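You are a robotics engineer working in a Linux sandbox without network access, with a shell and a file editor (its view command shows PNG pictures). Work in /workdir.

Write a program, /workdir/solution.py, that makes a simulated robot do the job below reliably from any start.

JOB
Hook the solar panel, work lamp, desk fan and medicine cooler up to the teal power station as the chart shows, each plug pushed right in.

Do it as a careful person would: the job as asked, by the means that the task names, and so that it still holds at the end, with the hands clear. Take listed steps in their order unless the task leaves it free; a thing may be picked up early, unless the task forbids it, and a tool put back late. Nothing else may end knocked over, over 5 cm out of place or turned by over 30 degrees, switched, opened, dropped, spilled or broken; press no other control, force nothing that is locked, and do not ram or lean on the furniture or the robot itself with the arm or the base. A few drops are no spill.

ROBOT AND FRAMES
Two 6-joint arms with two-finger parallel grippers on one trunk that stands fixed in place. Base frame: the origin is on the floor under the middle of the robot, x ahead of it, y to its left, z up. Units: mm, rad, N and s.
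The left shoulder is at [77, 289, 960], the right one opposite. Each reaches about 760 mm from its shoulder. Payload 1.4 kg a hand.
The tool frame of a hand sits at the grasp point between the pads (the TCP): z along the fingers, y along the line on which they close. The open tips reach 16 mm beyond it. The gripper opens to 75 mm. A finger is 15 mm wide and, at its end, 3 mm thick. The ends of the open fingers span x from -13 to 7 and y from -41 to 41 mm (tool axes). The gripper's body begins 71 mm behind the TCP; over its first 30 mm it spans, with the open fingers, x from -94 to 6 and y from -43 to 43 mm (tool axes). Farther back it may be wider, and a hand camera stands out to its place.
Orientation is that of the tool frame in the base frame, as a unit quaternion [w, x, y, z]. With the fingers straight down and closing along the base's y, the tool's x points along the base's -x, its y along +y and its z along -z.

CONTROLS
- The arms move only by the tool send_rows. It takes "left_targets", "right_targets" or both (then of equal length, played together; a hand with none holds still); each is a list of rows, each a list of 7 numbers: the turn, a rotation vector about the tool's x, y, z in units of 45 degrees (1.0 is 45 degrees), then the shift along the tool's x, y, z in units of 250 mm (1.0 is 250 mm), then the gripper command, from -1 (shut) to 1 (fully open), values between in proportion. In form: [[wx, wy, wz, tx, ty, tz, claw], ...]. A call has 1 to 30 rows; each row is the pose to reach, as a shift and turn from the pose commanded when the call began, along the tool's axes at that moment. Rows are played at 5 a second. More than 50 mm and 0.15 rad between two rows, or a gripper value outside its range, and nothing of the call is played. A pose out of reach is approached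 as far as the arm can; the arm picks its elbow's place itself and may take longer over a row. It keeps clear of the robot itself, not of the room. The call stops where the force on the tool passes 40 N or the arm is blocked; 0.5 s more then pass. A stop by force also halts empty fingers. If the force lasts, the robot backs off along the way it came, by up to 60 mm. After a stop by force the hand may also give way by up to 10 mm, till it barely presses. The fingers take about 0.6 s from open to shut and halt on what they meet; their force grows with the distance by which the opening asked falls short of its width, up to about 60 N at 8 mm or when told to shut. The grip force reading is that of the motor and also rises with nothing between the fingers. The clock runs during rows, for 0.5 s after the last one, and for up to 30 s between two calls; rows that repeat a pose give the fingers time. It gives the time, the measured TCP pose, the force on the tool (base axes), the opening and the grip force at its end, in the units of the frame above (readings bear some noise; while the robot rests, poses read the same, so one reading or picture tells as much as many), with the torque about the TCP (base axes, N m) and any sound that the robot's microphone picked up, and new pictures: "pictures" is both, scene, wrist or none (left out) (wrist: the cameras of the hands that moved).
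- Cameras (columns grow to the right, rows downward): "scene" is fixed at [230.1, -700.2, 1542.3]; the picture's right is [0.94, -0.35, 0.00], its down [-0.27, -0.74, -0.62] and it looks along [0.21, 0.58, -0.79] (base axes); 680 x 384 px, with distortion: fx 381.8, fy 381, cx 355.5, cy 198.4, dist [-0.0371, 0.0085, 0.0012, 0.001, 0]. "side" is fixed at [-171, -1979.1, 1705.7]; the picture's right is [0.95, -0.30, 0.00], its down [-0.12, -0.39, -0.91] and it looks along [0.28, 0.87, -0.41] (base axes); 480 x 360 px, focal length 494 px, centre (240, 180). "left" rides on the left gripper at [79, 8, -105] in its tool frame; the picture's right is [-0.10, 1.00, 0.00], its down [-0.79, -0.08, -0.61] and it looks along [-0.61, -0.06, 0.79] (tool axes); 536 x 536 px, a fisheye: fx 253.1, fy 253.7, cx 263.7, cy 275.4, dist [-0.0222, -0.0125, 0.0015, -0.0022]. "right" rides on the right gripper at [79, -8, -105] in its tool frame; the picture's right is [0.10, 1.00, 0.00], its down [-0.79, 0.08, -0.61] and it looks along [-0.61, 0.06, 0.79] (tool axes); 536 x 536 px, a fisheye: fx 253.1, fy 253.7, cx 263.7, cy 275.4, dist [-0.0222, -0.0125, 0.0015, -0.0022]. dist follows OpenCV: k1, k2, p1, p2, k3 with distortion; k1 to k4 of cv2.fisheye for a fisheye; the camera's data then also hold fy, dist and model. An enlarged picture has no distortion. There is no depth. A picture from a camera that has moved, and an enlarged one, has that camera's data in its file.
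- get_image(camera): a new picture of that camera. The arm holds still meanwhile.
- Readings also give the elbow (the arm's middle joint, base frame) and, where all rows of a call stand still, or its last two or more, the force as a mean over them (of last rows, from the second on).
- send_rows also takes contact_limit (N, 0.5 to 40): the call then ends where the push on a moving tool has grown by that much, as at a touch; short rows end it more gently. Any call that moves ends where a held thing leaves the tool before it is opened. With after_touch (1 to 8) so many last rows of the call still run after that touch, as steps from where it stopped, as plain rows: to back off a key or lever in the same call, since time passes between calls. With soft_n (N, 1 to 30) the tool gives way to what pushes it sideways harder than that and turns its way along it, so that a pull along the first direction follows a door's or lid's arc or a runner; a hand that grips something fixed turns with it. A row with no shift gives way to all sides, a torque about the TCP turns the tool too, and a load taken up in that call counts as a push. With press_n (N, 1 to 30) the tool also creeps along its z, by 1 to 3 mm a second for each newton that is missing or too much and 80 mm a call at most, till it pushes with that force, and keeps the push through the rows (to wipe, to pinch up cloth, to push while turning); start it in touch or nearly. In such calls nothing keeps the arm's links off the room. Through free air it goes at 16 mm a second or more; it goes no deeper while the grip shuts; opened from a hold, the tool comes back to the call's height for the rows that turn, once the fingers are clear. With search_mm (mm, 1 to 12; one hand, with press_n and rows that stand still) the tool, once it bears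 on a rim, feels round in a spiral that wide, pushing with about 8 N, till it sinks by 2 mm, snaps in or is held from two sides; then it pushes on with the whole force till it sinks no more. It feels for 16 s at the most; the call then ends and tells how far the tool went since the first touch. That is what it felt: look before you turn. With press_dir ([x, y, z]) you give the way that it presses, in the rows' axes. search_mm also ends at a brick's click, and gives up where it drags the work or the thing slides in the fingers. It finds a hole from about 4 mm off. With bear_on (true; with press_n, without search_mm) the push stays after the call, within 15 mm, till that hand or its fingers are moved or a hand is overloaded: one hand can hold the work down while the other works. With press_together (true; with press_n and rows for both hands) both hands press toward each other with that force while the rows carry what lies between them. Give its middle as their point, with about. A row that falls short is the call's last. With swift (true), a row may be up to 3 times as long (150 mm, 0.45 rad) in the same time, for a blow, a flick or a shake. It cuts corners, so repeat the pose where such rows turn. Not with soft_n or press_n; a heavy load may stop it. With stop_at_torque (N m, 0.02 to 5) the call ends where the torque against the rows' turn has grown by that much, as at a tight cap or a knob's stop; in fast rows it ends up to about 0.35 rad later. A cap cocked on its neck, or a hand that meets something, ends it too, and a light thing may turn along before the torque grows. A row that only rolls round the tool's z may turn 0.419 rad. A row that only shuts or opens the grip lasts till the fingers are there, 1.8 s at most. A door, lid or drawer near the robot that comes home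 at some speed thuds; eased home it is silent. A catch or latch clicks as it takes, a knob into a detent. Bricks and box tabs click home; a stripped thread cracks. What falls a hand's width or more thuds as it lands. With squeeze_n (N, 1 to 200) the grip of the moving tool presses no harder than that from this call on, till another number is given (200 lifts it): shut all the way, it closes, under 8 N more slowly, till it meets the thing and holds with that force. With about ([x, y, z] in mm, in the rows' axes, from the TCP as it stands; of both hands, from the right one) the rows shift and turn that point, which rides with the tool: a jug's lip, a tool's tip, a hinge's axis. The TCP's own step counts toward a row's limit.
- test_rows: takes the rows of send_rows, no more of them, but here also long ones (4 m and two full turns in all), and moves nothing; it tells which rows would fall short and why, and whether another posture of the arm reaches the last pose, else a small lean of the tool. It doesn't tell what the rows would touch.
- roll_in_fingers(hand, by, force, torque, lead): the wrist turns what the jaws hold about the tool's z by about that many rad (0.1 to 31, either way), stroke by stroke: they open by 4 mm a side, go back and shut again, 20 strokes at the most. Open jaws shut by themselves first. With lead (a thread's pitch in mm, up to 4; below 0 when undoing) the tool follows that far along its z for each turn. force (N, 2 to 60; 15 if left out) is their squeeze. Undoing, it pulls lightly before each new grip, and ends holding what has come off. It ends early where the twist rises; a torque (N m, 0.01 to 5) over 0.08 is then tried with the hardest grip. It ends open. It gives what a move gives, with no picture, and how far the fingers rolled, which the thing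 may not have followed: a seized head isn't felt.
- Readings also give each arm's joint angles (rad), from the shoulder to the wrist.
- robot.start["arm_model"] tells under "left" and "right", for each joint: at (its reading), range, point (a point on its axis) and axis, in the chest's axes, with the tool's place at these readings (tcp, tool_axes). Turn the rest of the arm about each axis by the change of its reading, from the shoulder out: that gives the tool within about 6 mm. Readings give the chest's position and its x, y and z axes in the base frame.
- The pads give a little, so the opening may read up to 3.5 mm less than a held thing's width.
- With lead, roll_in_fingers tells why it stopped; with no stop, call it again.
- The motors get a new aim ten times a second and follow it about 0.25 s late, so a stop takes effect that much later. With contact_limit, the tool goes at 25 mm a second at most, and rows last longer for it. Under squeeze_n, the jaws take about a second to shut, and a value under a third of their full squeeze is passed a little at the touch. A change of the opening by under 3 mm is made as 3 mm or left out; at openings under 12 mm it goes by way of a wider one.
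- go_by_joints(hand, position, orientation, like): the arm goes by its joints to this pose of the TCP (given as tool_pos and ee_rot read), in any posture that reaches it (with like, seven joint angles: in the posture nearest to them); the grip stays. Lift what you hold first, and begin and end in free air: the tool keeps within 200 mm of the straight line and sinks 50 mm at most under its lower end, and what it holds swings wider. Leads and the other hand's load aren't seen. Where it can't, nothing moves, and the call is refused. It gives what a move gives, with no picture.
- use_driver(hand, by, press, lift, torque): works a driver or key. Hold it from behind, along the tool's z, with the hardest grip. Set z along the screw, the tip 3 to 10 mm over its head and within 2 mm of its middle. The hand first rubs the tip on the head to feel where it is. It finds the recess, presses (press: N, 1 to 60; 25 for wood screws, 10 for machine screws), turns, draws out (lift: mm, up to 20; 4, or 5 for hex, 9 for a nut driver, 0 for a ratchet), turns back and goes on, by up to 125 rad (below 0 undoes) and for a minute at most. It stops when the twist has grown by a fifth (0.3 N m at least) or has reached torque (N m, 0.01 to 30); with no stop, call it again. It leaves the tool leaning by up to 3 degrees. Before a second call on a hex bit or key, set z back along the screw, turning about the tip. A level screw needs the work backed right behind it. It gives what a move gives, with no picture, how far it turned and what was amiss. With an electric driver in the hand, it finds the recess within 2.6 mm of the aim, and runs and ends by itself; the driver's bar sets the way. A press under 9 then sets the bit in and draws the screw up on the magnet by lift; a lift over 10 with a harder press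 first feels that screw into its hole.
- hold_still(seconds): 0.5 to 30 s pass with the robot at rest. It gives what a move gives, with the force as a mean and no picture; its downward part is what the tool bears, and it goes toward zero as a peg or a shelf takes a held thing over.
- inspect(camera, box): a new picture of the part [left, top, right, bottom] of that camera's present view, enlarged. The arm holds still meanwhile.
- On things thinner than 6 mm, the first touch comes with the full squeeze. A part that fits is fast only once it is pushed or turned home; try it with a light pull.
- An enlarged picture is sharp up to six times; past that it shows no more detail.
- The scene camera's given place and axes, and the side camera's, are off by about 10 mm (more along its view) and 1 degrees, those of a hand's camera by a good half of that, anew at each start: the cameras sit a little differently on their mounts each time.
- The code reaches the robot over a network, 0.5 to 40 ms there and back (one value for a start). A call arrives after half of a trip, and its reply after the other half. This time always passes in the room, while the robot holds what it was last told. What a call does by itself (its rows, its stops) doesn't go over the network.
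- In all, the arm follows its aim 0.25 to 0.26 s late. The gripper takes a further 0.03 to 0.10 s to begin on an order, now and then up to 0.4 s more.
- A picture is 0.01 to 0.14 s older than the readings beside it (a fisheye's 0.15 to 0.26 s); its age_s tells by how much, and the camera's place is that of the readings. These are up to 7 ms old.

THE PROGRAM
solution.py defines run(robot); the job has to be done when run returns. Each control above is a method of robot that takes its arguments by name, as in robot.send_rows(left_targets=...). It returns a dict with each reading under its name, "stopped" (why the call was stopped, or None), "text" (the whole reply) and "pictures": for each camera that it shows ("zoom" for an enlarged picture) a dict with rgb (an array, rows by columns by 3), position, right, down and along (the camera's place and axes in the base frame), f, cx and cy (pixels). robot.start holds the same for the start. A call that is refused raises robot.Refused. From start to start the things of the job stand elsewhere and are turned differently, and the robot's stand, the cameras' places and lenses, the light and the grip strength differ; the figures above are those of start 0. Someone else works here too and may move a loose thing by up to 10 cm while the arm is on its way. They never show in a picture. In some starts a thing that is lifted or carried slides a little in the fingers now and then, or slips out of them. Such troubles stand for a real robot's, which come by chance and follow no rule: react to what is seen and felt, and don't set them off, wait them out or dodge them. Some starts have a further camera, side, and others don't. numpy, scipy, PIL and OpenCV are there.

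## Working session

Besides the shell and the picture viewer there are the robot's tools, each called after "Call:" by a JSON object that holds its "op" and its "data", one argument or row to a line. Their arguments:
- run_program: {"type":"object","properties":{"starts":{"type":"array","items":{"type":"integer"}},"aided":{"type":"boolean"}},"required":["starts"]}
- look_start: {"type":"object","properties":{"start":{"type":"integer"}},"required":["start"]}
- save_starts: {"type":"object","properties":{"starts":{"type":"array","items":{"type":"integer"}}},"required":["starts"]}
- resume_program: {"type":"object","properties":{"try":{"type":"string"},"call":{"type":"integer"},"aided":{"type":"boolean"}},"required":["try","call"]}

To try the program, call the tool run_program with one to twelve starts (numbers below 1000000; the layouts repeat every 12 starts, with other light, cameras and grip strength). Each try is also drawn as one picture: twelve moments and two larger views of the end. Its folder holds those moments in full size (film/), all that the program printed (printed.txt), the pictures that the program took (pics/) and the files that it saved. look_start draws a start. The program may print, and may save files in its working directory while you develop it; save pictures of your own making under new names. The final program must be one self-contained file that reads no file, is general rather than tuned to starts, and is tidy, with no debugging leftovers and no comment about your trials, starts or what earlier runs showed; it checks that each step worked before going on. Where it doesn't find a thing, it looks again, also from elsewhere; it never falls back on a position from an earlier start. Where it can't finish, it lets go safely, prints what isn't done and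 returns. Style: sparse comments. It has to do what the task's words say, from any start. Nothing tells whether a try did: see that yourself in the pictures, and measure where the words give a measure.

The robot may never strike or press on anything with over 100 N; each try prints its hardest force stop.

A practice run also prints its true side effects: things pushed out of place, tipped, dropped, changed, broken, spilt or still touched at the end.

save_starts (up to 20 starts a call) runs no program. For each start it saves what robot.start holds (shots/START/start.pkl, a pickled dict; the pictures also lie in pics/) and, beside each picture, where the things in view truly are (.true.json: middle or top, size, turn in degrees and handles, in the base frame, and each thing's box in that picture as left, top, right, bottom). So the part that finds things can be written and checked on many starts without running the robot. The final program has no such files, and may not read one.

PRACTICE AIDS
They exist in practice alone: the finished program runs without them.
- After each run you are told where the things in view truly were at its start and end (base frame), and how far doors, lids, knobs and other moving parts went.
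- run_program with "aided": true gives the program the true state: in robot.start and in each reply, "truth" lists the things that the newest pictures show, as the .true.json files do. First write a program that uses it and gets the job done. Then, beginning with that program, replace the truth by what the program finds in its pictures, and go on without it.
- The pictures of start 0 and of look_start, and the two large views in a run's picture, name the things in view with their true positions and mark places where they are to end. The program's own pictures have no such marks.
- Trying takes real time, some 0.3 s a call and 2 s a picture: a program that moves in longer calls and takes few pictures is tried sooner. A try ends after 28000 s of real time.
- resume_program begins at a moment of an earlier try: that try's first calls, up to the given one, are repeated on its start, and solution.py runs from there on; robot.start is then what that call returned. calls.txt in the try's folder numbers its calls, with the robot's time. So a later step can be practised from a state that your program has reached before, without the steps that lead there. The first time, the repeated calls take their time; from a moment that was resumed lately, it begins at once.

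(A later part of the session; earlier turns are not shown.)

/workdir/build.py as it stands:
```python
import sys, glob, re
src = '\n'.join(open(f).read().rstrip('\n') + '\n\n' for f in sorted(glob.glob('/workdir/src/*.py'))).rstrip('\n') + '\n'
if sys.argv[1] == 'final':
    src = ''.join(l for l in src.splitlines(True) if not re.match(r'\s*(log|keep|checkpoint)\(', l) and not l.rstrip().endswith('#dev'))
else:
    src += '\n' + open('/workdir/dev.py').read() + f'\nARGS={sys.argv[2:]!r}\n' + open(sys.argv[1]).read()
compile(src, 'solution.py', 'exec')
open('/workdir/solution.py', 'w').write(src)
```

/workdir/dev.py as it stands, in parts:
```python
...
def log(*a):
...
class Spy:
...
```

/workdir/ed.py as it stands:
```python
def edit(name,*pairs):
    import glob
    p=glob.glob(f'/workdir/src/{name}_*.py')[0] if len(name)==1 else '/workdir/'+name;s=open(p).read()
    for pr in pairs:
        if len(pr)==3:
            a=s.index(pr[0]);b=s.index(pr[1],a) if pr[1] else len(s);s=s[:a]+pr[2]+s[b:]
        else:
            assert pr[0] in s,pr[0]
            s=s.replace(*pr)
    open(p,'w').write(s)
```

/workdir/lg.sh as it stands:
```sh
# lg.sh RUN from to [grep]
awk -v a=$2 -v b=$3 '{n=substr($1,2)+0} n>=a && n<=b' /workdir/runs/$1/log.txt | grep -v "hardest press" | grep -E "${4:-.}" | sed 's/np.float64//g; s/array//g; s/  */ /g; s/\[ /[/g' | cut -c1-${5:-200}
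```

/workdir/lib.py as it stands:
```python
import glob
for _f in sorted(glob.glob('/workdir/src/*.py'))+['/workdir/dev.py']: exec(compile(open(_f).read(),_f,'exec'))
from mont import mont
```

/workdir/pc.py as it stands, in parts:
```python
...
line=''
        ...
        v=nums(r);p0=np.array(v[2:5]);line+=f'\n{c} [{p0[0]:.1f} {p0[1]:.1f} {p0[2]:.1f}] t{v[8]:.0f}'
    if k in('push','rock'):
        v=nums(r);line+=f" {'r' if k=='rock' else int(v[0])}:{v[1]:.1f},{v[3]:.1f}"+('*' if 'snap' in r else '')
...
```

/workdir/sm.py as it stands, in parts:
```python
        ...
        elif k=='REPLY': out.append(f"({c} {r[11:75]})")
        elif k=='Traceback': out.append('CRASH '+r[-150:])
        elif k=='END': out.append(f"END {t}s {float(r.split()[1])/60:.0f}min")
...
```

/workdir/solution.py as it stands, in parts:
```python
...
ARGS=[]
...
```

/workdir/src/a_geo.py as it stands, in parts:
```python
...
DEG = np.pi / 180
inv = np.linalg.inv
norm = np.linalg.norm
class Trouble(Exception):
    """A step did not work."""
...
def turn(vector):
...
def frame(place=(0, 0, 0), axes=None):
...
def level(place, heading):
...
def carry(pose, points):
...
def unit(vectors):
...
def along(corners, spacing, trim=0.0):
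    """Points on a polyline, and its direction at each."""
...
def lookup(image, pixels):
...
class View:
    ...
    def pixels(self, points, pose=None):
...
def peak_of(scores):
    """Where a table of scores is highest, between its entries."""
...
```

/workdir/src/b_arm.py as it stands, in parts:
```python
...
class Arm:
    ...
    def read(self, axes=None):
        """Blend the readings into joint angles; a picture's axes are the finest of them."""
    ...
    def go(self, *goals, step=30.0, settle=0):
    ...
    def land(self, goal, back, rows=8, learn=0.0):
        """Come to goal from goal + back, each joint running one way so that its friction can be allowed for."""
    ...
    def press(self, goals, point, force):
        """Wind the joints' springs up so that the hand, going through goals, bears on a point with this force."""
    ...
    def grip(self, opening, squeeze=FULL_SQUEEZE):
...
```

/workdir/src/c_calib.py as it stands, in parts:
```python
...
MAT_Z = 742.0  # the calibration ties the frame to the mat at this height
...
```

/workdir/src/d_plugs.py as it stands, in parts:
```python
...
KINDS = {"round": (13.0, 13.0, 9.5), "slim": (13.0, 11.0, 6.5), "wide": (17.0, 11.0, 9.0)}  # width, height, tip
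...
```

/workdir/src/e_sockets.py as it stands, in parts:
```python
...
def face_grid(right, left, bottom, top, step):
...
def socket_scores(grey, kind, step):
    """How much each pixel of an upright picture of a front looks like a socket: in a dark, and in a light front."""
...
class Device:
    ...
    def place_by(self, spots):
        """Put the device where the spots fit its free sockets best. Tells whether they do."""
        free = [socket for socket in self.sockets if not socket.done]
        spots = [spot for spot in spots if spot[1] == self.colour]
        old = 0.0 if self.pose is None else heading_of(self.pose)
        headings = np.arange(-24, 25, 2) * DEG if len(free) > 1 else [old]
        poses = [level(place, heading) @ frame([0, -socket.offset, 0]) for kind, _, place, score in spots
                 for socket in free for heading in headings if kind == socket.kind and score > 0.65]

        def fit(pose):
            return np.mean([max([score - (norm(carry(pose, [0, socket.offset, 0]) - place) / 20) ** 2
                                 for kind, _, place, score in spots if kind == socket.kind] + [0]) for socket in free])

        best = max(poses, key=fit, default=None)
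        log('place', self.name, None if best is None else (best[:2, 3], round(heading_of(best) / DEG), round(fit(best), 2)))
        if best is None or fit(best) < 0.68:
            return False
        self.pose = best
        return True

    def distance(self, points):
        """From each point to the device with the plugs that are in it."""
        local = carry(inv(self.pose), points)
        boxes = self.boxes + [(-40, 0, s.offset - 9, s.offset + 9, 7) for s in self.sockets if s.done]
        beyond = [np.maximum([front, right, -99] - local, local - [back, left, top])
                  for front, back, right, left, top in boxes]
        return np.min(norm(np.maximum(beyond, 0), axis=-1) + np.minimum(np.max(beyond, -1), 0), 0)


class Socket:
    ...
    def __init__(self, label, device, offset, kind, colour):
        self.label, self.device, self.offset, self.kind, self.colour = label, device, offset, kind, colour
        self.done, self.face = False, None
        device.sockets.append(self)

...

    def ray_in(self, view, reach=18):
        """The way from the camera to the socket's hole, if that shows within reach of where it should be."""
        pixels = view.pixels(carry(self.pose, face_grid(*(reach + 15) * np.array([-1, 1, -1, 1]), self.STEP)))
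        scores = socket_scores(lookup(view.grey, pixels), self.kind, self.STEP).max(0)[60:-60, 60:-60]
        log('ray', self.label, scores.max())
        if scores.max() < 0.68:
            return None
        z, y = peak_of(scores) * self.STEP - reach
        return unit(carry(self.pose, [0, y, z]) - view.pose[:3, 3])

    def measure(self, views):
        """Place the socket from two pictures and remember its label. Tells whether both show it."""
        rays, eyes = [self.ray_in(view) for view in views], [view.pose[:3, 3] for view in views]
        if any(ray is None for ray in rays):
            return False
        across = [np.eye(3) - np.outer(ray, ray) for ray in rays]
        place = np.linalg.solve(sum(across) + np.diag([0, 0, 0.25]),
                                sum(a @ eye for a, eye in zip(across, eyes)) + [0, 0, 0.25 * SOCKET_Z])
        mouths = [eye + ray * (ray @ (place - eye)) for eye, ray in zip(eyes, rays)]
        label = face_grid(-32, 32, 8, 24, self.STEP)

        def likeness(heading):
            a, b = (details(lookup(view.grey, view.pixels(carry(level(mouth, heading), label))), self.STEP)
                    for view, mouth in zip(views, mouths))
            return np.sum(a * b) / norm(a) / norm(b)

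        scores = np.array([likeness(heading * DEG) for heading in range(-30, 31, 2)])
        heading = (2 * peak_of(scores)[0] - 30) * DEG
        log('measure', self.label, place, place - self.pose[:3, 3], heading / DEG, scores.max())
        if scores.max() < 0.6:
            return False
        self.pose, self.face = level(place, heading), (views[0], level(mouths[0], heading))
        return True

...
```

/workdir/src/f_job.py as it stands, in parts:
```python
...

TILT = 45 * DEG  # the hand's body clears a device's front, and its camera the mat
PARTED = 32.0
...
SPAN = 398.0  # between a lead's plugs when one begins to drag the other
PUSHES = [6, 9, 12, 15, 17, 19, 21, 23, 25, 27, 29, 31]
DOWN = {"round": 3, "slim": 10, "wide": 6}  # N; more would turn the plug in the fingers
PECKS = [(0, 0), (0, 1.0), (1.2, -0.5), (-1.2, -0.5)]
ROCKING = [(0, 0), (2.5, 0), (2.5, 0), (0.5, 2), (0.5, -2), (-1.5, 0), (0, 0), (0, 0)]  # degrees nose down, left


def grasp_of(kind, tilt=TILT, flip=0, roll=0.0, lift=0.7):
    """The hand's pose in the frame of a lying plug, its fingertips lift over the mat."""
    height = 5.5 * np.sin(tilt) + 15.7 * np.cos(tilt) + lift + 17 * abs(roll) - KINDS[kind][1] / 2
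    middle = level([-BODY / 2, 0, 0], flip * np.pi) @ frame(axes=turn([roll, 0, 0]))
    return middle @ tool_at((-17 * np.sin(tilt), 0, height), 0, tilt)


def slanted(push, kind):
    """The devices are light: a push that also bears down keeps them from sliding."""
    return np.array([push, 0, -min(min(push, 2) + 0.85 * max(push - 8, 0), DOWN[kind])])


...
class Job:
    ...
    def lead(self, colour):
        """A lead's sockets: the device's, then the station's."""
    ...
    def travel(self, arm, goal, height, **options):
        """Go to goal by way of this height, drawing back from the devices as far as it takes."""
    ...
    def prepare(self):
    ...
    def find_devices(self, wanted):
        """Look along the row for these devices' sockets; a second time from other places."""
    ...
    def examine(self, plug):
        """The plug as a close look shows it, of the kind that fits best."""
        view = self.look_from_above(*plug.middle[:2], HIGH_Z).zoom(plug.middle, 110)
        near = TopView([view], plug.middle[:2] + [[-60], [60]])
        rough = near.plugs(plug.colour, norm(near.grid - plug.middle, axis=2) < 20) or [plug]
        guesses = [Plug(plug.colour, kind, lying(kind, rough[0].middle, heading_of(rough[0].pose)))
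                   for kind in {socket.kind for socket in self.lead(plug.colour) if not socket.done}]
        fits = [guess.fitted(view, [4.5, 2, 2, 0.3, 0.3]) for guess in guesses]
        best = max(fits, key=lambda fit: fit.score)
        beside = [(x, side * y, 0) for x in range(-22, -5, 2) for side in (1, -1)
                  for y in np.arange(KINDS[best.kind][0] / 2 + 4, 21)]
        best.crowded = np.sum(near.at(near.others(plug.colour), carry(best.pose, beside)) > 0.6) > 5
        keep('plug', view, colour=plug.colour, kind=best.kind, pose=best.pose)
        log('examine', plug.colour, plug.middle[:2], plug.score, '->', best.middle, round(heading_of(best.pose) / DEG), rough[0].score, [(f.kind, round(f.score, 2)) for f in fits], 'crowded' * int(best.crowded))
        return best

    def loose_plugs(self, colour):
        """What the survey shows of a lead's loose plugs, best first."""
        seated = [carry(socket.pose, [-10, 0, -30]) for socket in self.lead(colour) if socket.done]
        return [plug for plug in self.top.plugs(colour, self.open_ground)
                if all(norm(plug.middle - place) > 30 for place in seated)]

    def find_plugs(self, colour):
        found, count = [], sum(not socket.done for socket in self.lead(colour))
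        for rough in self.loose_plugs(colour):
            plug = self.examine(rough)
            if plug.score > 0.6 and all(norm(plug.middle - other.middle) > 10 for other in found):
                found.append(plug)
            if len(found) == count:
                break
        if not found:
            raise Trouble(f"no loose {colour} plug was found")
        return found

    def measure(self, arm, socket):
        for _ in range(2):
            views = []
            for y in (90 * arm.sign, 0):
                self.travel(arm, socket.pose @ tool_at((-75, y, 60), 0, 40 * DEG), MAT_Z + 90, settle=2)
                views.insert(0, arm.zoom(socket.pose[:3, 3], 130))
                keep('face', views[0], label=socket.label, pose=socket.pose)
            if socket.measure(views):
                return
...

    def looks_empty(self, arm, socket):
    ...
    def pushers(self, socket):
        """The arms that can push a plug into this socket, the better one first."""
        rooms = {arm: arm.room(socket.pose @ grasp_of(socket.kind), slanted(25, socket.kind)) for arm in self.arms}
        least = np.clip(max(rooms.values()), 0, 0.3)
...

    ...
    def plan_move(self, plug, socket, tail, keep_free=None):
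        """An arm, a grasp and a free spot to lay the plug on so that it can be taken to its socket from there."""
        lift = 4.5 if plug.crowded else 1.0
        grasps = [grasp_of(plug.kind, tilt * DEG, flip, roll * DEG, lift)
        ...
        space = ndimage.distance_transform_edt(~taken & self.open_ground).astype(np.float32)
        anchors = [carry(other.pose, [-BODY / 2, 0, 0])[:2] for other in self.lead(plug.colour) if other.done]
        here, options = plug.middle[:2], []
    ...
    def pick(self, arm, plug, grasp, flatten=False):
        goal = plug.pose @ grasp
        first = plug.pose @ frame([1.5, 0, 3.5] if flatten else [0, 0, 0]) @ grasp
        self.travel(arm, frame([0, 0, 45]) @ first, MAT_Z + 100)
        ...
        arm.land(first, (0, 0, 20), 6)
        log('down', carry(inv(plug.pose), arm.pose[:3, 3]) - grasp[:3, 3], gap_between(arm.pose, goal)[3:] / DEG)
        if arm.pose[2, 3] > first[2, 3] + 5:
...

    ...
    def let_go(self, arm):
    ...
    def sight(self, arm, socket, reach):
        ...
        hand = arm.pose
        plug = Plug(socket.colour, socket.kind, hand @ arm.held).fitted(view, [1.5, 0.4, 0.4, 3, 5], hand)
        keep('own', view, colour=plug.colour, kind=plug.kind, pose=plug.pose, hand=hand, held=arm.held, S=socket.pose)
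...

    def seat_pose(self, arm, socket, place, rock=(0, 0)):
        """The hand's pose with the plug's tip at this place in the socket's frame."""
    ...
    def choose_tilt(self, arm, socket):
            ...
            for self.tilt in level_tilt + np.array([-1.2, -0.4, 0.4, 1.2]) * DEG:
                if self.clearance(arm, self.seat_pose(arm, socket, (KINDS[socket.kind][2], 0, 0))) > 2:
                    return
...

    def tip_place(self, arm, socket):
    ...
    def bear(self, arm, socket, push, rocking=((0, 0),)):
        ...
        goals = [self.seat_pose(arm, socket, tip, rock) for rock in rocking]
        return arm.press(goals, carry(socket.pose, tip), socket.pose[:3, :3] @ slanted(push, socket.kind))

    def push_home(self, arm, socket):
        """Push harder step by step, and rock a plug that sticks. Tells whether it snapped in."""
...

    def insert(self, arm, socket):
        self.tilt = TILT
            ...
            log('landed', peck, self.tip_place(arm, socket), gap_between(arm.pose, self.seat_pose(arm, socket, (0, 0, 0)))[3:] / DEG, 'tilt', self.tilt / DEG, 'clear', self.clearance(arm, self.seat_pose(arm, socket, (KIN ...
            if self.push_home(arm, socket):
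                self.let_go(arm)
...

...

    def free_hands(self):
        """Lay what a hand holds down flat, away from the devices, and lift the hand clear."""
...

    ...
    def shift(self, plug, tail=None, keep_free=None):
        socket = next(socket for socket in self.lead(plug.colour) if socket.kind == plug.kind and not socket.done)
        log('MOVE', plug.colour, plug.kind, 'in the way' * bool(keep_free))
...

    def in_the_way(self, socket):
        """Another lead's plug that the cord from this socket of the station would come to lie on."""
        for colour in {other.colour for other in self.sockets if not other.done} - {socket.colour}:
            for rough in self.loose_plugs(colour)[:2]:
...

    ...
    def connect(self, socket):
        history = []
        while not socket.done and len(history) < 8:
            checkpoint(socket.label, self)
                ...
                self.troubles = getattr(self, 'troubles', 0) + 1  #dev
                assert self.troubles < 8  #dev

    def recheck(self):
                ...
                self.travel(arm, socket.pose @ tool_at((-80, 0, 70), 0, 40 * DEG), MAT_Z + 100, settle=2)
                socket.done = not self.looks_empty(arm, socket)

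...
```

Call:
{"op": "run_program", "data": {
  "starts": [3,4,5,7,8,9,10,11]
}}

```text
start 3: the program ran to its end; ended at 913 s after 461 calls; force stops 0; side effects: none; picture: runs/020_start3/film.png
truly, at the start (base frame, mm): yellow lead middle [377.0, -285.0, 744.0]; yellow round plug middle [402.0, -98.0, 748.0], turned -7.0 degrees; yellow round plug middle [353.0, -473.0, 748.0], turned 172.0 degrees; white lead middle [444.0, -301.0, 744.0]; white slim plug middle [438.0, -114.0, 747.0], turned 2.0 degrees; white wide plug middle [449.0, -490.0, 747.0], turned -178.0 degrees; blue lead middle [446.0, 141.0, 744.0]; blue wide plug middle [439.0, 330.0, 747.0], turned 2.0 degrees; blue slim plug middle [452.0, -47.0, 747.0], turned -178.0 degrees; red lead middle [350.0, 143.0, 744.0]; red round plug middle [359.0, 332.0, 748.0], turned -3.0 degrees; red round plug middle [341.0, -46.0, 748.0], turned 177.0 degrees; desk fan middle [579.0, -260.0, 827.0], turned -89.0 degrees; teal power station middle [599.0, -74.0, 819.0], turned -95.0 degrees; medicine cooler middle [603.0, -412.0, 804.0], turned -96.0 degrees; work lamp middle [570.0, 103.0, 814.0], turned -90.0 degrees
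truly, at the end (base frame, mm): yellow lead middle [431.0, 73.0, 754.0]; yellow round plug middle [527.0, 8.0, 780.0], turned -95.0 degrees; yellow round plug middle [362.0, -50.0, 748.0], turned -170.0 degrees; white lead middle [444.0, -301.0, 744.0]; white slim plug middle [438.0, -114.0, 747.0], turned 2.0 degrees; white wide plug middle [449.0, -490.0, 747.0], turned -178.0 degrees; blue lead middle [445.0, 141.0, 744.0]; blue wide plug middle [438.0, 330.0, 747.0], turned 1.0 degrees; blue slim plug middle [452.0, -47.0, 747.0], turned -178.0 degrees; red lead middle [346.0, 142.0, 744.0]; red round plug middle [357.0, 328.0, 749.0], turned -8.0 degrees; red round plug middle [341.0, -46.0, 749.0], turned 177.0 degrees; teal power station middle [599.0, -74.0, 819.0], turned -95.0 degrees; work lamp middle [570.0, 103.0, 814.0], turned -90.0 degrees; desk fan middle [579.0, -260.0, 827.0], turned -89.0 degrees; solar panel middle [582.0, 237.0, 883.0], turned -99.0 degrees
CRASH

start 4: the program ran to its end; ended at 1146 s after 611 calls; force stops 0; side effects: none; picture: runs/020_start4/film.png
truly, at the start (base frame, mm): yellow lead middle [391.0, -158.0, 748.0]; yellow round plug middle [410.0, 29.0, 748.0], turned -5.0 degrees; yellow round plug middle [381.0, -349.0, 748.0], turned 179.0 degrees; white lead middle [380.0, -249.0, 744.0]; white slim plug middle [395.0, -65.0, 747.0], turned -6.0 degrees; white wide plug middle [374.0, -438.0, 747.0], turned 177.0 degrees; blue lead middle [347.0, 93.0, 744.0]; blue wide plug middle [340.0, 284.0, 747.0], turned 1.0 degrees; blue slim plug middle [347.0, -94.0, 747.0], turned 179.0 degrees; red lead middle [383.0, 170.0, 746.0]; red round plug middle [405.0, 354.0, 748.0], turned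 -8.0 degrees; red round plug middle [349.0, -8.0, 748.0], turned 165.0 degrees; desk fan middle [560.0, -202.0, 827.0], turned -98.0 degrees; work lamp middle [533.0, 157.0, 814.0], turned -88.0 degrees; teal power station middle [542.0, -14.0, 819.0], turned -88.0 degrees; medicine cooler middle [584.0, -356.0, 804.0], turned -93.0 degrees
truly, at the end (base frame, mm): yellow lead middle [431.0, 141.0, 765.0]; yellow round plug middle [509.0, 275.0, 779.0], turned -79.0 degrees; yellow round plug middle [479.0, 13.0, 780.0], turned -67.0 degrees; white lead middle [380.0, -249.0, 744.0]; white slim plug middle [395.0, -65.0, 747.0], turned -6.0 degrees; white wide plug middle [374.0, -438.0, 747.0], turned 177.0 degrees; blue lead middle [343.0, 92.0, 744.0]; blue wide plug middle [341.0, 284.0, 747.0], turned 3.0 degrees; blue slim plug middle [331.0, -94.0, 747.0], turned 177.0 degrees; red lead middle [423.0, -194.0, 760.0]; red round plug middle [540.0, -123.0, 779.0], turned -68.0 degrees; red round plug middle [486.0, -331.0, 780.0], turned -93.0 degrees; desk fan middle [565.0, -200.0, 827.0], turned -104.0 degrees; teal power station middle [583.0, -22.0, 819.0], turned -65.0 degrees; medicine cooler middle [584.0, -356.0, 804.0], turned -93.0 degrees; work lamp middle [533.0, 157.0, 814.0], turned -88.0 degrees
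CRASH

start 5: the program ran to its end; ended at 1094 s after 550 calls; force stops 0; side effects: none; picture: runs/020_start5/film.png
truly, at the start (base frame, mm): yellow lead middle [361.0, -301.0, 744.0]; yellow round plug middle [370.0, -112.0, 748.0], turned -3.0 degrees; yellow round plug middle [352.0, -490.0, 748.0], turned 177.0 degrees; white lead middle [437.0, -241.0, 744.0]; white slim plug middle [459.0, -55.0, 747.0], turned -7.0 degrees; white wide plug middle [415.0, -429.0, 747.0], turned 173.0 degrees; blue lead middle [424.0, 129.0, 744.0]; blue wide plug middle [424.0, 318.0, 747.0], turned 0.0 degrees; blue slim plug middle [424.0, -59.0, 747.0], turned 180.0 degrees; red lead middle [365.0, 139.0, 744.0]; red round plug middle [338.0, 326.0, 748.0], turned 8.0 degrees; red round plug middle [392.0, -48.0, 748.0], turned -172.0 degrees; desk fan middle [579.0, -262.0, 827.0], turned -91.0 degrees; teal power station middle [579.0, -78.0, 819.0], turned -88.0 degrees; medicine cooler middle [615.0, -415.0, 804.0], turned -91.0 degrees; work lamp middle [585.0, 94.0, 814.0], turned -94.0 degrees
truly, at the end (base frame, mm): yellow lead middle [420.0, 138.0, 758.0]; yellow round plug middle [516.0, 227.0, 780.0], turned -94.0 degrees; yellow round plug middle [497.0, -6.0, 780.0], turned -89.0 degrees; white lead middle [416.0, 65.0, 759.0]; white slim plug middle [514.0, 99.0, 780.0], turned -94.0 degrees; white wide plug middle [499.0, -56.0, 780.0], turned -88.0 degrees; blue lead middle [408.0, -147.0, 760.0]; blue wide plug middle [501.0, -106.0, 780.0], turned -88.0 degrees; blue slim plug middle [508.0, -261.0, 779.0], turned -91.0 degrees; red lead middle [425.0, -248.0, 761.0]; red round plug middle [503.0, -156.0, 780.0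], turned -88.0 degrees; red round plug middle [516.0, -394.0, 780.0], turned -91.0 degrees; desk fan middle [579.0, -262.0, 827.0], turned -91.0 degrees; gauze box middle [410.0, -635.0, 759.0], turned 3.0 degrees; medicine cooler middle [615.0, -415.0, 804.0], turned -91.0 degrees; solar panel middle [619.0, 250.0, 883.0], turned -94.0 degrees
left: []

start 7: the program ran to its end; ended at 517 s after 269 calls; force stops 0; side effects: none; picture: runs/020_start7/film.png
truly, at the start (base frame, mm): yellow lead middle [303.0, -356.0, 744.0]; yellow round plug middle [304.0, -167.0, 748.0], turned 0.0 degrees; yellow round plug middle [302.0, -546.0, 748.0], turned 180.0 degrees; white lead middle [402.0, -330.0, 744.0]; white slim plug middle [410.0, -143.0, 747.0], turned -2.0 degrees; white wide plug middle [395.0, -519.0, 747.0], turned 178.0 degrees; blue lead middle [367.0, 91.0, 744.0]; blue wide plug middle [363.0, 280.0, 747.0], turned 1.0 degrees; blue slim plug middle [370.0, -96.0, 747.0], turned -179.0 degrees; red lead middle [319.0, 59.0, 744.0]; red round plug middle [302.0, 247.0, 748.0], turned 5.0 degrees; red round plug middle [336.0, -130.0, 748.0], turned -175.0 degrees; desk fan middle [520.0, -310.0, 827.0], turned -90.0 degrees; work lamp middle [520.0, 53.0, 814.0], turned -90.0 degrees; medicine cooler middle [580.0, -457.0, 804.0], turned -83.0 degrees; teal power station middle [550.0, -130.0, 819.0], turned -88.0 degrees
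truly, at the end (base frame, mm): yellow lead middle [416.0, 92.0, 752.0]; yellow round plug middle [494.0, 170.0, 780.0], turned -92.0 degrees; yellow round plug middle [483.0, -78.0, 747.0], turned -138.0 degrees; white lead middle [402.0, -330.0, 744.0]; white slim plug middle [410.0, -143.0, 747.0], turned -2.0 degrees; white wide plug middle [395.0, -519.0, 747.0], turned 178.0 degrees; blue lead middle [367.0, 91.0, 744.0]; blue wide plug middle [363.0, 280.0, 747.0], turned 1.0 degrees; blue slim plug middle [370.0, -96.0, 747.0], turned -179.0 degrees; red lead middle [319.0, 59.0, 744.0]; red round plug middle [302.0, 247.0, 748.0], turned 5.0 degrees; red round plug middle [336.0, -130.0, 748.0], turned -175.0 degrees; teal power station middle [595.0, -124.0, 819.0], turned -115.0 degrees; work lamp middle [522.0, 53.0, 814.0], turned -87.0 degrees; desk fan middle [520.0, -310.0, 827.0], turned -90.0 degrees; solar panel middle [596.0, 197.0, 883.0], turned -92.0 degrees
CRASH

start 8: the program ran to its end; ended at 1517 s after 801 calls; force stops 0; side effects: none; picture: runs/020_start8/film.png
truly, at the start (base frame, mm): yellow lead middle [314.0, -253.0, 744.0]; yellow round plug middle [289.0, -65.0, 748.0], turned 8.0 degrees; yellow round plug middle [339.0, -440.0, 748.0], turned -172.0 degrees; white lead middle [393.0, -231.0, 744.0]; white slim plug middle [398.0, -43.0, 747.0], turned -2.0 degrees; white wide plug middle [387.0, -419.0, 747.0], turned 178.0 degrees; blue lead middle [374.0, 203.0, 744.0]; blue wide plug middle [383.0, 392.0, 747.0], turned -3.0 degrees; blue slim plug middle [364.0, 16.0, 747.0], turned 177.0 degrees; red lead middle [292.0, 189.0, 744.0]; red round plug middle [294.0, 378.0, 748.0],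 turned -1.0 degrees; red round plug middle [290.0, 0.0, 748.0], turned 179.0 degrees; desk fan middle [569.0, -222.0, 827.0], turned -98.0 degrees; work lamp middle [540.0, 145.0, 814.0], turned -91.0 degrees; teal power station middle [527.0, -31.0, 819.0], turned -88.0 degrees; medicine cooler middle [578.0, -374.0, 804.0], turned -95.0 degrees
truly, at the end (base frame, mm): yellow lead middle [347.0, 180.0, 757.0]; yellow round plug middle [420.0, 274.0, 778.0], turned -93.0 degrees; yellow round plug middle [446.0, 42.0, 780.0], turned -89.0 degrees; white lead middle [367.0, 114.0, 760.0]; white slim plug middle [469.0, 146.0, 780.0], turned -91.0 degrees; white wide plug middle [447.0, -8.0, 780.0], turned -88.0 degrees; blue lead middle [397.0, -149.0, 771.0]; blue wide plug middle [448.0, -58.0, 780.0], turned -88.0 degrees; blue slim plug middle [499.0, -212.0, 781.0], turned -98.0 degrees; red lead middle [385.0, -200.0, 758.0]; red round plug middle [449.0, -108.0, 780.0], turned -87.0 degrees; red round plug middle [480.0, -345.0, 779.0], turned -96.0 degrees; solar panel middle [529.0, 294.0, 883.0], turned -96.0 degrees; work lamp middle [540.0, 145.0, 814.0], turned -91.0 degrees; medicine cooler middle [578.0, -374.0, 804.0], turned -95.0 degrees; gauze box middle [360.0, -585.0, 759.0], turned 3.0 degrees
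CRASH

start 9: the program ran to its end; ended at 1458 s after 768 calls; force stops 0; side effects: none; picture: runs/020_start9/film.png
truly, at the start (base frame, mm): yellow lead middle [347.0, -347.0, 744.0]; yellow round plug middle [345.0, -158.0, 748.0], turned 1.0 degrees; yellow round plug middle [350.0, -537.0, 748.0], turned -179.0 degrees; white lead middle [414.0, -344.0, 744.0]; white slim plug middle [411.0, -156.0, 747.0], turned 1.0 degrees; white wide plug middle [417.0, -533.0, 747.0], turned -179.0 degrees; blue lead middle [466.0, 102.0, 744.0]; blue wide plug middle [468.0, 291.0, 747.0], turned -1.0 degrees; blue slim plug middle [464.0, -86.0, 747.0], turned 179.0 degrees; red lead middle [387.0, 102.0, 744.0]; red round plug middle [380.0, 291.0, 748.0], turned 2.0 degrees; red round plug middle [393.0, -87.0, 748.0], turned -178.0 degrees; desk fan middle [564.0, -309.0, 827.0], turned -89.0 degrees; work lamp middle [607.0, 52.0, 814.0], turned -95.0 degrees; teal power station middle [616.0, -126.0, 819.0], turned -90.0 degrees; medicine cooler middle [600.0, -453.0, 804.0], turned -90.0 degrees
truly, at the end (base frame, mm): yellow lead middle [353.0, 4.0, 734.0]; yellow round plug middle [537.0, -51.0, 779.0], turned -83.0 degrees; yellow round plug middle [265.0, 38.0, 592.0], turned 7.0 degrees; white lead middle [442.0, 20.0, 764.0]; white slim plug middle [536.0, 58.0, 779.0], turned -96.0 degrees; white wide plug middle [535.0, -100.0, 779.0], turned -91.0 degrees; blue lead middle [435.0, -188.0, 759.0]; blue wide plug middle [535.0, -151.0, 779.0], turned -91.0 degrees; blue slim plug middle [514.0, -311.0, 780.0], turned -87.0 degrees; red lead middle [439.0, -282.0, 760.0]; red round plug middle [536.0, -201.0, 780.0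], turned -90.0 degrees; red round plug middle [500.0, -433.0, 780.0], turned -90.0 degrees; work lamp middle [607.0, 52.0, 814.0], turned -95.0 degrees; teal power station middle [616.0, -126.0, 819.0], turned -90.0 degrees; solar panel middle [625.0, 219.0, 883.0], turned -73.0 degrees; desk fan middle [586.0, -309.0, 827.0], turned -88.0 degrees
CRASH

start 10: the program ran to its end; ended at 449 s after 241 calls; force stops 0; side effects: none; picture: runs/020_start10/film.png
truly, at the start (base frame, mm): yellow lead middle [346.0, -177.0, 744.0]; yellow round plug middle [337.0, 12.0, 748.0], turned 3.0 degrees; yellow round plug middle [355.0, -366.0, 748.0], turned -177.0 degrees; white lead middle [450.0, -189.0, 744.0]; white slim plug middle [439.0, -1.0, 747.0], turned 3.0 degrees; white wide plug middle [460.0, -377.0, 747.0], turned -177.0 degrees; blue lead middle [449.0, 248.0, 744.0]; blue wide plug middle [459.0, 436.0, 747.0], turned -3.0 degrees; blue slim plug middle [438.0, 60.0, 747.0], turned 177.0 degrees; red lead middle [368.0, 194.0, 744.0]; red round plug middle [355.0, 383.0, 748.0], turned 4.0 degrees; red round plug middle [381.0, 5.0, 748.0], turned -176.0 degrees; desk fan middle [586.0, -154.0, 827.0], turned -88.0 degrees; work lamp middle [570.0, 203.0, 814.0], turned -90.0 degrees; teal power station middle [588.0, 32.0, 819.0], turned -86.0 degrees; medicine cooler middle [611.0, -310.0, 804.0], turned -91.0 degrees
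truly, at the end (base frame, mm): yellow lead middle [392.0, 201.0, 751.0]; yellow round plug middle [489.0, 335.0, 781.0], turned -89.0 degrees; yellow round plug middle [355.0, 3.0, 749.0], turned 180.0 degrees; white lead middle [450.0, -189.0, 744.0]; white slim plug middle [439.0, -1.0, 747.0], turned 3.0 degrees; white wide plug middle [460.0, -377.0, 747.0], turned -177.0 degrees; blue lead middle [449.0, 248.0, 744.0]; blue wide plug middle [459.0, 436.0, 747.0], turned -3.0 degrees; blue slim plug middle [438.0, 60.0, 747.0], turned 177.0 degrees; red lead middle [368.0, 194.0, 744.0]; red round plug middle [355.0, 383.0, 748.0], turned 4.0 degrees; red round plug middle [381.0, 5.0, 748.0], turned -176.0 degrees; solar panel middle [597.0, 361.0, 883.0], turned -92.0 degrees; work lamp middle [570.0, 203.0, 814.0], turned -90.0 degrees; gauze box middle [410.0, -535.0, 759.0], turned 3.0 degrees; penlight box middle [405.0, -615.0, 757.0], turned 1.0 degrees
CRASH

start 11: the program ran to its end; ended at 1065 s after 538 calls; force stops 0; side effects: none; picture: runs/020_start11/film.png
truly, at the start (base frame, mm): yellow lead middle [316.0, -352.0, 744.0]; yellow round plug middle [346.0, -166.0, 748.0], turned -9.0 degrees; yellow round plug middle [285.0, -539.0, 748.0], turned 171.0 degrees; white lead middle [394.0, -331.0, 744.0]; white slim plug middle [405.0, -144.0, 747.0], turned -3.0 degrees; white wide plug middle [384.0, -520.0, 747.0], turned 177.0 degrees; blue lead middle [367.0, 90.0, 744.0]; blue wide plug middle [371.0, 279.0, 747.0], turned -1.0 degrees; blue slim plug middle [362.0, -98.0, 747.0], turned 179.0 degrees; red lead middle [329.0, 97.0, 744.0]; red round plug middle [327.0, 286.0, 748.0], turned 0.0 degrees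; red round plug middle [330.0, -92.0, 748.0], turned -180.0 degrees; desk fan middle [520.0, -310.0, 827.0], turned -90.0 degrees; teal power station middle [530.0, -125.0, 819.0], turned -90.0 degrees; medicine cooler middle [556.0, -454.0, 804.0], turned -95.0 degrees; work lamp middle [520.0, 53.0, 814.0], turned -90.0 degrees
truly, at the end (base frame, mm): yellow lead middle [371.0, 92.0, 758.0]; yellow round plug middle [467.0, 173.0, 780.0], turned -89.0 degrees; yellow round plug middle [451.0, -50.0, 780.0], turned -91.0 degrees; white lead middle [357.0, 18.0, 760.0]; white slim plug middle [449.0, 53.0, 780.0], turned -90.0 degrees; white wide plug middle [450.0, -100.0, 779.0], turned -90.0 degrees; blue lead middle [392.0, -245.0, 773.0]; blue wide plug middle [449.0, -150.0, 780.0], turned -90.0 degrees; blue slim plug middle [449.0, -310.0, 780.0], turned -90.0 degrees; red lead middle [384.0, -285.0, 757.0]; red round plug middle [450.0, -200.0, 779.0], turned -90.0 degrees; red round plug middle [459.0, -426.0, 780.0], turned -95.0 degrees; desk fan middle [520.0, -310.0, 827.0], turned -90.0 degrees; medicine cooler middle [556.0, -454.0, 804.0], turned -95.0 degrees; solar panel middle [567.0, 204.0, 883.0], turned -89.0 degrees; gauze box middle [360.0, -685.0, 759.0], turned 3.0 degrees
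left: []
```

```bash
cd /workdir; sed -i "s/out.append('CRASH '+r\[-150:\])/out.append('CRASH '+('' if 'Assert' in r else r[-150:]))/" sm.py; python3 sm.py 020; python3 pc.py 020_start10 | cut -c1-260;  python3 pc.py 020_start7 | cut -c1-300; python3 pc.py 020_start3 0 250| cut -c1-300
```

```text
020_start3 62:mv-y <<81 fingers did not close on the yellow plug alone>> 83:mv-y 108:SOLAROUT/L. <<160 socket SOLAR OUT is not where it was>> 163:SOLAROUT/L. <<207 left arm was held up>> 210:mv-y 234:SOLAROUT/L. <<281 socket SOLAR OUT is not where it was>> 284:SOLAROUT/L. <<327 left arm was held up>> 330:mv-y 354:SOLARIN/L.17rr 397:mv-r <<415 thing is in the way beside the red plug>> 417:mv-r <<438 thing is in the way beside the red plug>> 440:mv-r <<459 thing is in the way beside the red plug>> CRASH  END 913s 15min
020_start4 62:mv-y 85:SOLAROUT/L. <<129 left arm was held up>> (130 'stopped in row 7 (left hand): the held thing left the tool; the) 133:mv-y <<149 yellow plug lies out of reach>> 149:mv-y 176:SOLAROUT/L <<205 found: solar panel>> 205:SOLAROUT/L <<232 found: solar panel>> 232:mv-y 257:mv-y 282:mv-y 303:mv-y 324:mv-y 350:mv-y 375:SOLARIN/L.17rr 421:mv-r 444:12VIN/R.15 488:12VOUT/R.. (557 'stopped in row 10 (right hand): the held thing left the tool; t) <<558 plug slipped out of the right hand>> <<577 oose red plug was found>> <<593 oose red plug was found>> <<611 oose red plug was found>> CRASH  END 1146s 20min
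020_start5 62:mv-y 85:SOLAROUT/L.15r 129:SOLARIN/L.17rr 170:mv-r 193:12VIN/R.15r 234:12VOUT/R.17rrr 276:mv-w 299:LAMP5V/L.17rrrr 346:mv-b! 365:USB1/L.27rrrrrrrrr 421:mv-b 443:FAN5V/R.19rrrr 489:USB2/R.17rrr END 1094s 19min
020_start7 62:mv-y 84:SOLAROUT/L.17r 127:SOLARIN/L. (176 'stopped in row 7 (left hand): the held thing left the tool; the) <<177 plug slipped out of the left hand>> 178:mv-y <<191 yellow plug lies out of reach>> 191:mv-y <<203 yellow plug lies out of reach>> 203:mv-y <<217 yellow plug lies out of reach>> 217:mv-y <<229 yellow plug lies out of reach>> 229:mv-y <<243 yellow plug lies out of reach>> 243:mv-y <<255 yellow plug lies out of reach>> 255:mv-y <<269 yellow plug lies out of reach>> CRASH  END 517s 9min
020_start8 62:mv-y 86:SOLAROUT/L. <<136 socket SOLAR OUT is not where it was>> 139:SOLAROUT/L. <<189 socket SOLAR OUT is not where it was>> 192:mv-y 214:SOLAROUT/L. <<257 left arm was held up>> (258 'stopped in row 6 (left hand): the held thing left the tool; the) 261:SOLAROUT/L <<293 found: solar panel>> 293:mv-y 319:SOLAROUT/L <<349 found: solar panel>> 349:SOLARIN/L.15r 394:mv-r 417:12VIN/R.15r 462:12VOUT/R.15 502:mv-w 526:LAMP5V/L.19rrrr 572:mv-b! 591:USB1/L.17rr 633:mv-b 656:FAN5V/R.17r 699:USB2/R.17rrrr <<771 oose yellow plug was found>> <<788 oose yellow plug was found>> <<801 oose yellow plug was found>> CRASH  END 1517s 27min
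020_start9 62:mv-y 85:SOLAROUT/L <<116 socket SOLAR OUT was not found>> 116:SOLAROUT/L <<148 socket SOLAR OUT was not found>> 148:mv-y 170:SOLAROUT/L <<198 socket SOLAR OUT was not found>> 198:SOLAROUT/L <<227 socket SOLAR OUT was not found>> 227:mv-y 247:SOLAROUT/L <<275 socket SOLAR OUT was not found>> 275:SOLARIN/L.17rr 315:mv-r 339:12VIN/R.17rrr 384:12VOUT/R.15r 423:mv-w 446:LAMP5V/R..15rrr 505:mv-b! 525:USB1/L.23rrrrrrr 578:mv-b 601:FAN5V/R.23rrrrrrr 652:USB2/R.21rrrr <<731 oose yellow plug was found>> <<748 oose yellow plug was found>> <<768 oose yellow plug was found>> CRASH  END 1458s 24min
020_start10 62:mv-y 86:SOLAROUT/L. <<136 left arm was held up>> (137 'stopped in row 6 (left hand): the held thing left the tool; the) 140:mv-y <<155 yellow plug lies out of reach>> 155:mv-y <<169 yellow plug lies out of reach>> 169:mv-y <<184 yellow plug lies out of reach>> 184:mv-y <<198 yellow plug lies out of reach>> 198:mv-y <<213 yellow plug lies out of reach>> 213:mv-y <<227 yellow plug lies out of reach>> 227:mv-y <<241 yellow plug lies out of reach>> CRASH  END 449s 7min
020_start11 62:mv-y 86:SOLAROUT/R.15r 128:SOLARIN/L.15r 170:mv-r 194:12VIN/R.17r 237:12VOUT/R.19rrr 280:mv-w 303:LAMP5V/R.19rrrr 351:mv-b! 371:USB1/L.15r 411:mv-b 434:FAN5V/R.15rrr 478:USB2/R.17rr END 1065s 19min
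 gap11.6
== SOLAR OUT left gap11.5
120 [1.5 -1.3 -0.3] t44 6:1.8,-0.3 9:2.3,-0.3 r:3.0,-0.5 12:3.2,-0.5 r:4.0,-0.3 15:3.8,-0.5 r:4.5,-0.5 17:4.7,-0.5 r:6.5,0.3 19:22.0,11.2 r:54.2,36.3
 gap11.5
== SOLAR OUT left gap11.5
116 [0.8 0.1 0.3] t43 6:1.8,0.6 9:2.9,0.3 12:4.0,0.1 15:4.0,0.1 r:10.0,0.8 17:12.2,0.7*
== SOLAR IN left gap11.5 (pitch-3)
157 [0.7 0.8 -0.9] t40 6:1.3,-0.4 9:1.8,-0.5 r:2.6,-2.9 12:2.9,-3.0 r:3.2,-3.5 15:3.5,-3.5 r:3.8,-3.9 17:3.9,-4.1 r:4.2,-4.5 19:4.2,-4.8 r:4.4,-5.0 21:4.4,-4.9 r:4.7,-5.6 23:4.9,-5.8 r:5.4,-6.3 25:5.4,-6.4 r:7.5,-7.2 27:63.7,4.6
 gap0.0 gap11.9
== SOLAR OUT left gap11.9
141 [0.4 -0.6 0.3] t44 6:0.5,0.6 9:0.6,0.6 r:1.8,0.4 12:2.0,0.3 r:2.3,-0.0 15:2.1,0.0 r:2.9,0.2 17:3.1,0.1 r:16.5,5.9 (pitch+11) (pitch+4)
== SOLAR OUT left gap11.9
195 [0.1 0.6 -0.5] t44 6:-0.4,-1.1 9:-0.4,-1.2 r:-0.3,-1.3 12:-0.6,-1.4 r:1.8,0.2 15:4.2,-0.0 r:12.3,1.5 gap11.9
== SOLAR OUT left
```

```bash
cd /workdir
bash lg.sh 020_start9 60 148 "ray|measure|solar" 110 | head -14; bash lg.sh 020_start3 62 82 "plan|down|grip|exam" 140;  bash lg.sh 020_start3 397 415 "plan|down|grip|exam" 140; python3 sh.py 020_start9 face 4 0.5 85 116; cp v/a.png v/b.png; python3 sh.py 020_start3 plug 4 0.5 62 76 397 415; python3 -c "
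import cv2,numpy as np
a,b=cv2.imread('v/a.png'),cv2.imread('v/b.png');w=min(a.shape[1],b.shape[1]);cv2.imwrite('v/a.png',np.vstack([b[:268,:w],a[:268,:w]]))"
```

```text
[62 100s] place solar panel (([548.81, 160.69]), 0, (0.88))
[104 192s] ray SOLAR OUT 0.88
[104 192s] ray SOLAR OUT 0.57
[108 197s] place solar panel (([548.95, 161.77]), 0, (0.87))
[112 202s] ray SOLAR OUT 0.88
[112 202s] ray SOLAR OUT 0.6
[116 207s] place solar panel (([548.9 , 161.77]), 0, (0.86))
[136 241s] ray SOLAR OUT 0.89
[136 241s] ray SOLAR OUT 0.57
[140 246s] place solar panel (([548.87, 162.04]), 0, (0.88))
[144 251s] ray SOLAR OUT 0.88
[144 251s] ray SOLAR OUT 0.59
[148 256s] place solar panel (([548.84, 161.88]), 0, (0.88))
[74 125s] examine yellow [398. -98.] 1.0 -> [397.84 -98.33 748.51] 82 1.0 [('round', (0.9))] 
[76 129s] examine yellow [346. -474.] 1.0 -> [346.44 -473.68 748.54] -98 1.0 [('round', (0.9))] 
[76 129s] plan left to [396. 357.] 75 merit 59.67 tail [379.09 -40.64] tool z [0.21 -0.03 -0.98] 15
[80 141s] down [-0.23 -2.41 3.93] [-0.67 -0.29 0.25]
[81 143s] grip 0.0 [4.21 -2.39 8.45]
[408 796s] examine red [336. -50.] 1.0 -> [335.96 -47.39 748.52] -93 0.96 [('round', (0.9))] crowded
[411 802s] examine red [354. 328.] 1.0 -> [354.11 328.61 748.56] 81 1.0 [('round', (0.88))] 
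[411 802s] plan right to [336. -521.] -105 merit 47.55 tail [342.08 -123.05] tool z [-0. -0. -1.] 18
[415 814s] down [0.95 1.1 6.19] [-0.21 -0.28 -0.19]
```

View /workdir/v/a.png

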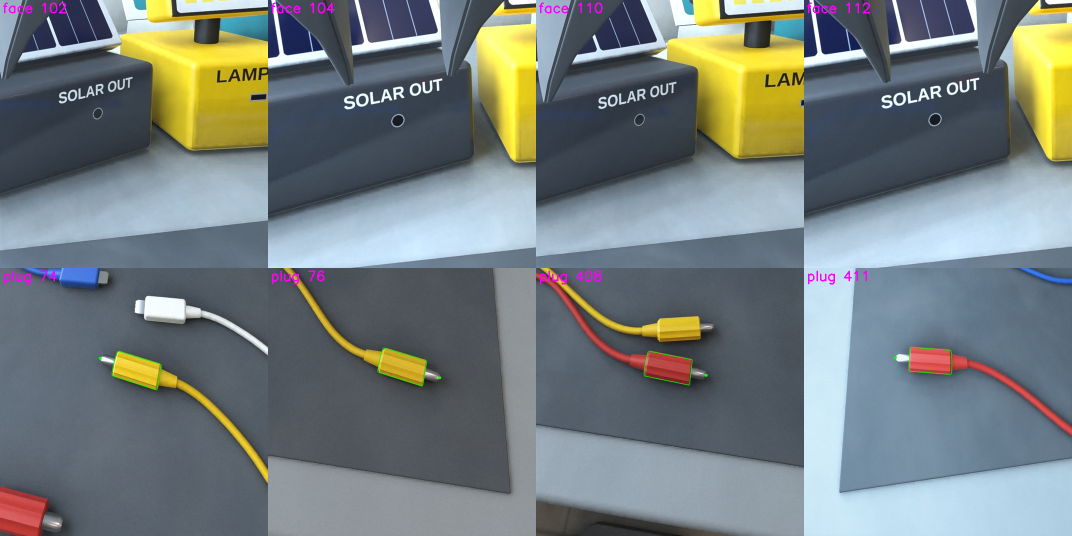

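```bash
cd /workdir && cat > p.py <<'E'
from ed import edit
edit('e',('''    def ray_in(''','''    def measure(''','''    def ray_in(self, view, reach=18, turns=(0,)):
        """The way from the camera to the socket's hole, if that shows within reach of where it should be."""
        grid, found = face_grid(*(reach + 15) * np.array([-1, 1, -1, 1]), self.STEP), []
        for degrees in turns:
            pose = self.pose @ level((0, 0, 0), degrees * DEG)
            grey = lookup(view.grey, view.pixels(carry(pose, grid)))
            scores = socket_scores(grey, self.kind, self.STEP).max(0)[60:-60, 60:-60]
            z, y = peak_of(scores) * self.STEP - reach
            found.append((scores.max(), carry(pose, [0, y, z])))
        score, place = max(found, key=lambda entry: entry[0])
        log('ray', self.label, score)
        return unit(place - view.pose[:3, 3]) if score > 0.68 else None

'''),
("[self.ray_in(view) for view in views], [view.pose[:3, 3] for view in views]\n","[self.ray_in(view, turns=(-18, 0, 18)) for view in views], [view.pose[:3, 3] for view in views]\n"),
("        self.done, self.face = False, None\n","        self.filled, self.done, self.face = False, False, None  # a plug is in it; it has snapped home\n"),
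("if not socket.done]","if not socket.filled]"),("if s.done]","if s.filled]"))
edit('f',("TILT = 45","TILT = 48"),
('PUSHES = [','PECKS','PUSHES = [6, 9, 12, 15, 17, 19, 21, 23, 25, 27, 29]\n'),
('ROCKING = ','\n\n\ndef grasp_of','ROCKING = np.array([(0, 0), (2.5, 0), (2.5, 0), (0.5, 1.2), (0.5, -1.2), (-1.5, 0), (0, 0), (0, 0)])  # nose down, left'),
("(-17 * np.sin(tilt)","(-11 * np.sin(tilt)"),
("def slanted(push, kind):","def slanted(push):"),
("-min(min(push, 2) + 0.85 * max(push - 8, 0), DOWN[kind])])","-max(min(push, 2), push - 7)])"),
("slanted(25, socket.kind))","slanted(25))"),("slanted(push, socket.kind))","slanted(push))"),
("for socket in self.lead(plug.colour) if not socket.done}","for socket in self.lead(plug.colour) if not socket.filled}"),
("self.lead(colour) if socket.done]","self.lead(colour) if socket.filled]"),
("sum(not socket.done for","sum(not socket.filled for"),
("self.lead(plug.colour) if other.done]","self.lead(plug.colour) if other.filled]"),
("== plug.kind and not socket.done)","== plug.kind and not socket.filled)"),
("in self.sockets if not other.done}","in self.sockets if not other.filled}"),
("while not socket.done and","while not socket.filled and"),
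("                socket.done = not self.looks_empty","                socket.filled = socket.done = not self.looks_empty"),
("lift = 4.5 if plug.crowded else 1.0","lift = 3.0 if plug.crowded else 1.0"),
('''        first = plug.pose @ frame([1.5''','''        log('down',''','''        first = frame([0, 0, 3 * flatten]) @ goal
        arm.opening = KINDS[plug.kind][0] + 10 if plug.crowded else PARTED
        self.travel(arm, frame([0, 0, 45]) @ first, MAT_Z + 100)
        for learn in (0.9, 0.6, 0.6):
            arm.land(frame([0, 0, 18]) @ first, (0, 0, 20), 6, learn)
            if norm(arm.pose[:3, 3] - first[:3, 3] - [0, 0, 18]) < 2.5:
                break
        arm.land(first, (0, 0, 20), 6)
'''),
("[1.5, 0.4, 0.4, 3, 5], hand)","[0.8, 0.4, 0.4, 3, 5], hand)"),
("0, 0))) > 2:","0, 0))) > 0.5:"),
('''    def push_home(''','''    def insert(''','''    def push_home(self, arm, socket, most, sway=1.0):
        """Push harder step by step, and rock a plug that sticks. Returns how far it went in."""
        tips = []
        for push, rock in [(push, rock) for push in PUSHES if push <= most for rock in (False, True)]:
            if rock and (len(tips) < 2 or push < 15 and tips[-1][0] > tips[-2][0] + 0.55):
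                continue
            stop = self.bear(arm, socket, push, sway * ROCKING if rock else ROCKING[:1])
            tips.append(self.tip_place(arm, socket))
            log('rock' if rock else 'push', push, tips[-1], arm.force, arm.heard)
            gain = tips[-1] - tips[0]
            missed = not socket.filled and gain[0] < 1 and (push >= 15 or norm(gain[1:]) > 4)
            sagging = push >= 15 and tips[-1][2] < tips[-3][2] - 2
            if arm.snapped or stop or missed or sagging or norm(gain) > KINDS[socket.kind][2]:
                break
        for less in (push / 2, 0):
            self.bear(arm, socket, less)
        return gain[0]

    def comes_away(self, arm, socket):
        """Try the plug with a light pull; a hard one would drag the device along."""
        tip = self.tip_place(arm, socket)
        arm.press([self.seat_pose(arm, socket, tip - [back, 0, 0]) for back in (4, 8, 12, 12)], tip, np.zeros(3))
        log('drawn', self.tip_place(arm, socket) - tip)
        return self.tip_place(arm, socket)[0] < tip[0] - 4

    def regrip(self, arm, socket):
        """A plug that is part way in stays there. Take it anew, deeper in the fingers, where it cannot turn."""
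        x, y, _ = self.tip_place(arm, socket)
        grasp = frame([-1.5, 0, 0]) @ grasp_of(socket.kind, lift=-6)
        arm.held = None
        arm.grip(KINDS[socket.kind][0] + 10)
        arm.land(socket.pose @ frame([x - KINDS[socket.kind][2], y, 0]) @ grasp, (-10, 0, 10), 6)
        arm.held, self.tilt = inv(grasp), TILT - DEG
        arm.grip(0)
        log('regrip', (x, y), self.tip_place(arm, socket), arm.gap)

'''),
('''            if self.push_home(''','''    def free_hands(''','''            gain = self.push_home(arm, socket, 19 if socket.kind == "round" else 25)
            if arm.snapped or gain > 2.5 or not self.comes_away(arm, socket):
                break
            arm.go(self.seat_pose(arm, socket, (-25, 0, 0)), step=5, settle=2)
        else:
            raise Trouble(f"the {socket.colour} plug did not go into {socket.label}")
        socket.filled = True
        try:
            for sway in (1, 1.5, 2, 1):
                if not arm.snapped:
                    self.regrip(arm, socket)
                    self.push_home(arm, socket, PUSHES[-1], sway)
        finally:
            self.let_go(arm)
            socket.filled = not self.looks_empty(arm, socket)
            socket.done = socket.filled and arm.snapped

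'''))
s=open('pc.py').read().replace("    if k in('push'","    if k in('regrip','drawn'): line+=f'\\n   {k} {r}'\n    if k in('push'");open('pc.py','w').write(s)
E
python3 p.py && cat > e7.py <<'E'
def run(robot):
    robot=Spy(robot);t=time.time()
    try:
        job=Job(robot);job.prepare();job.find_devices(list(job.devices.values()))
        for s in job.sockets[:int(ARGS[0])]: job.connect(s)
    except Exception: log(traceback.format_exc());print('CRASH')
    log('END real',time.time()-t)
E
sed -i 's/assert self.troubles < 8/assert self.troubles < 5/' src/f_job.py; python3 build.py e7.py 2
```

```text
(no output)
```

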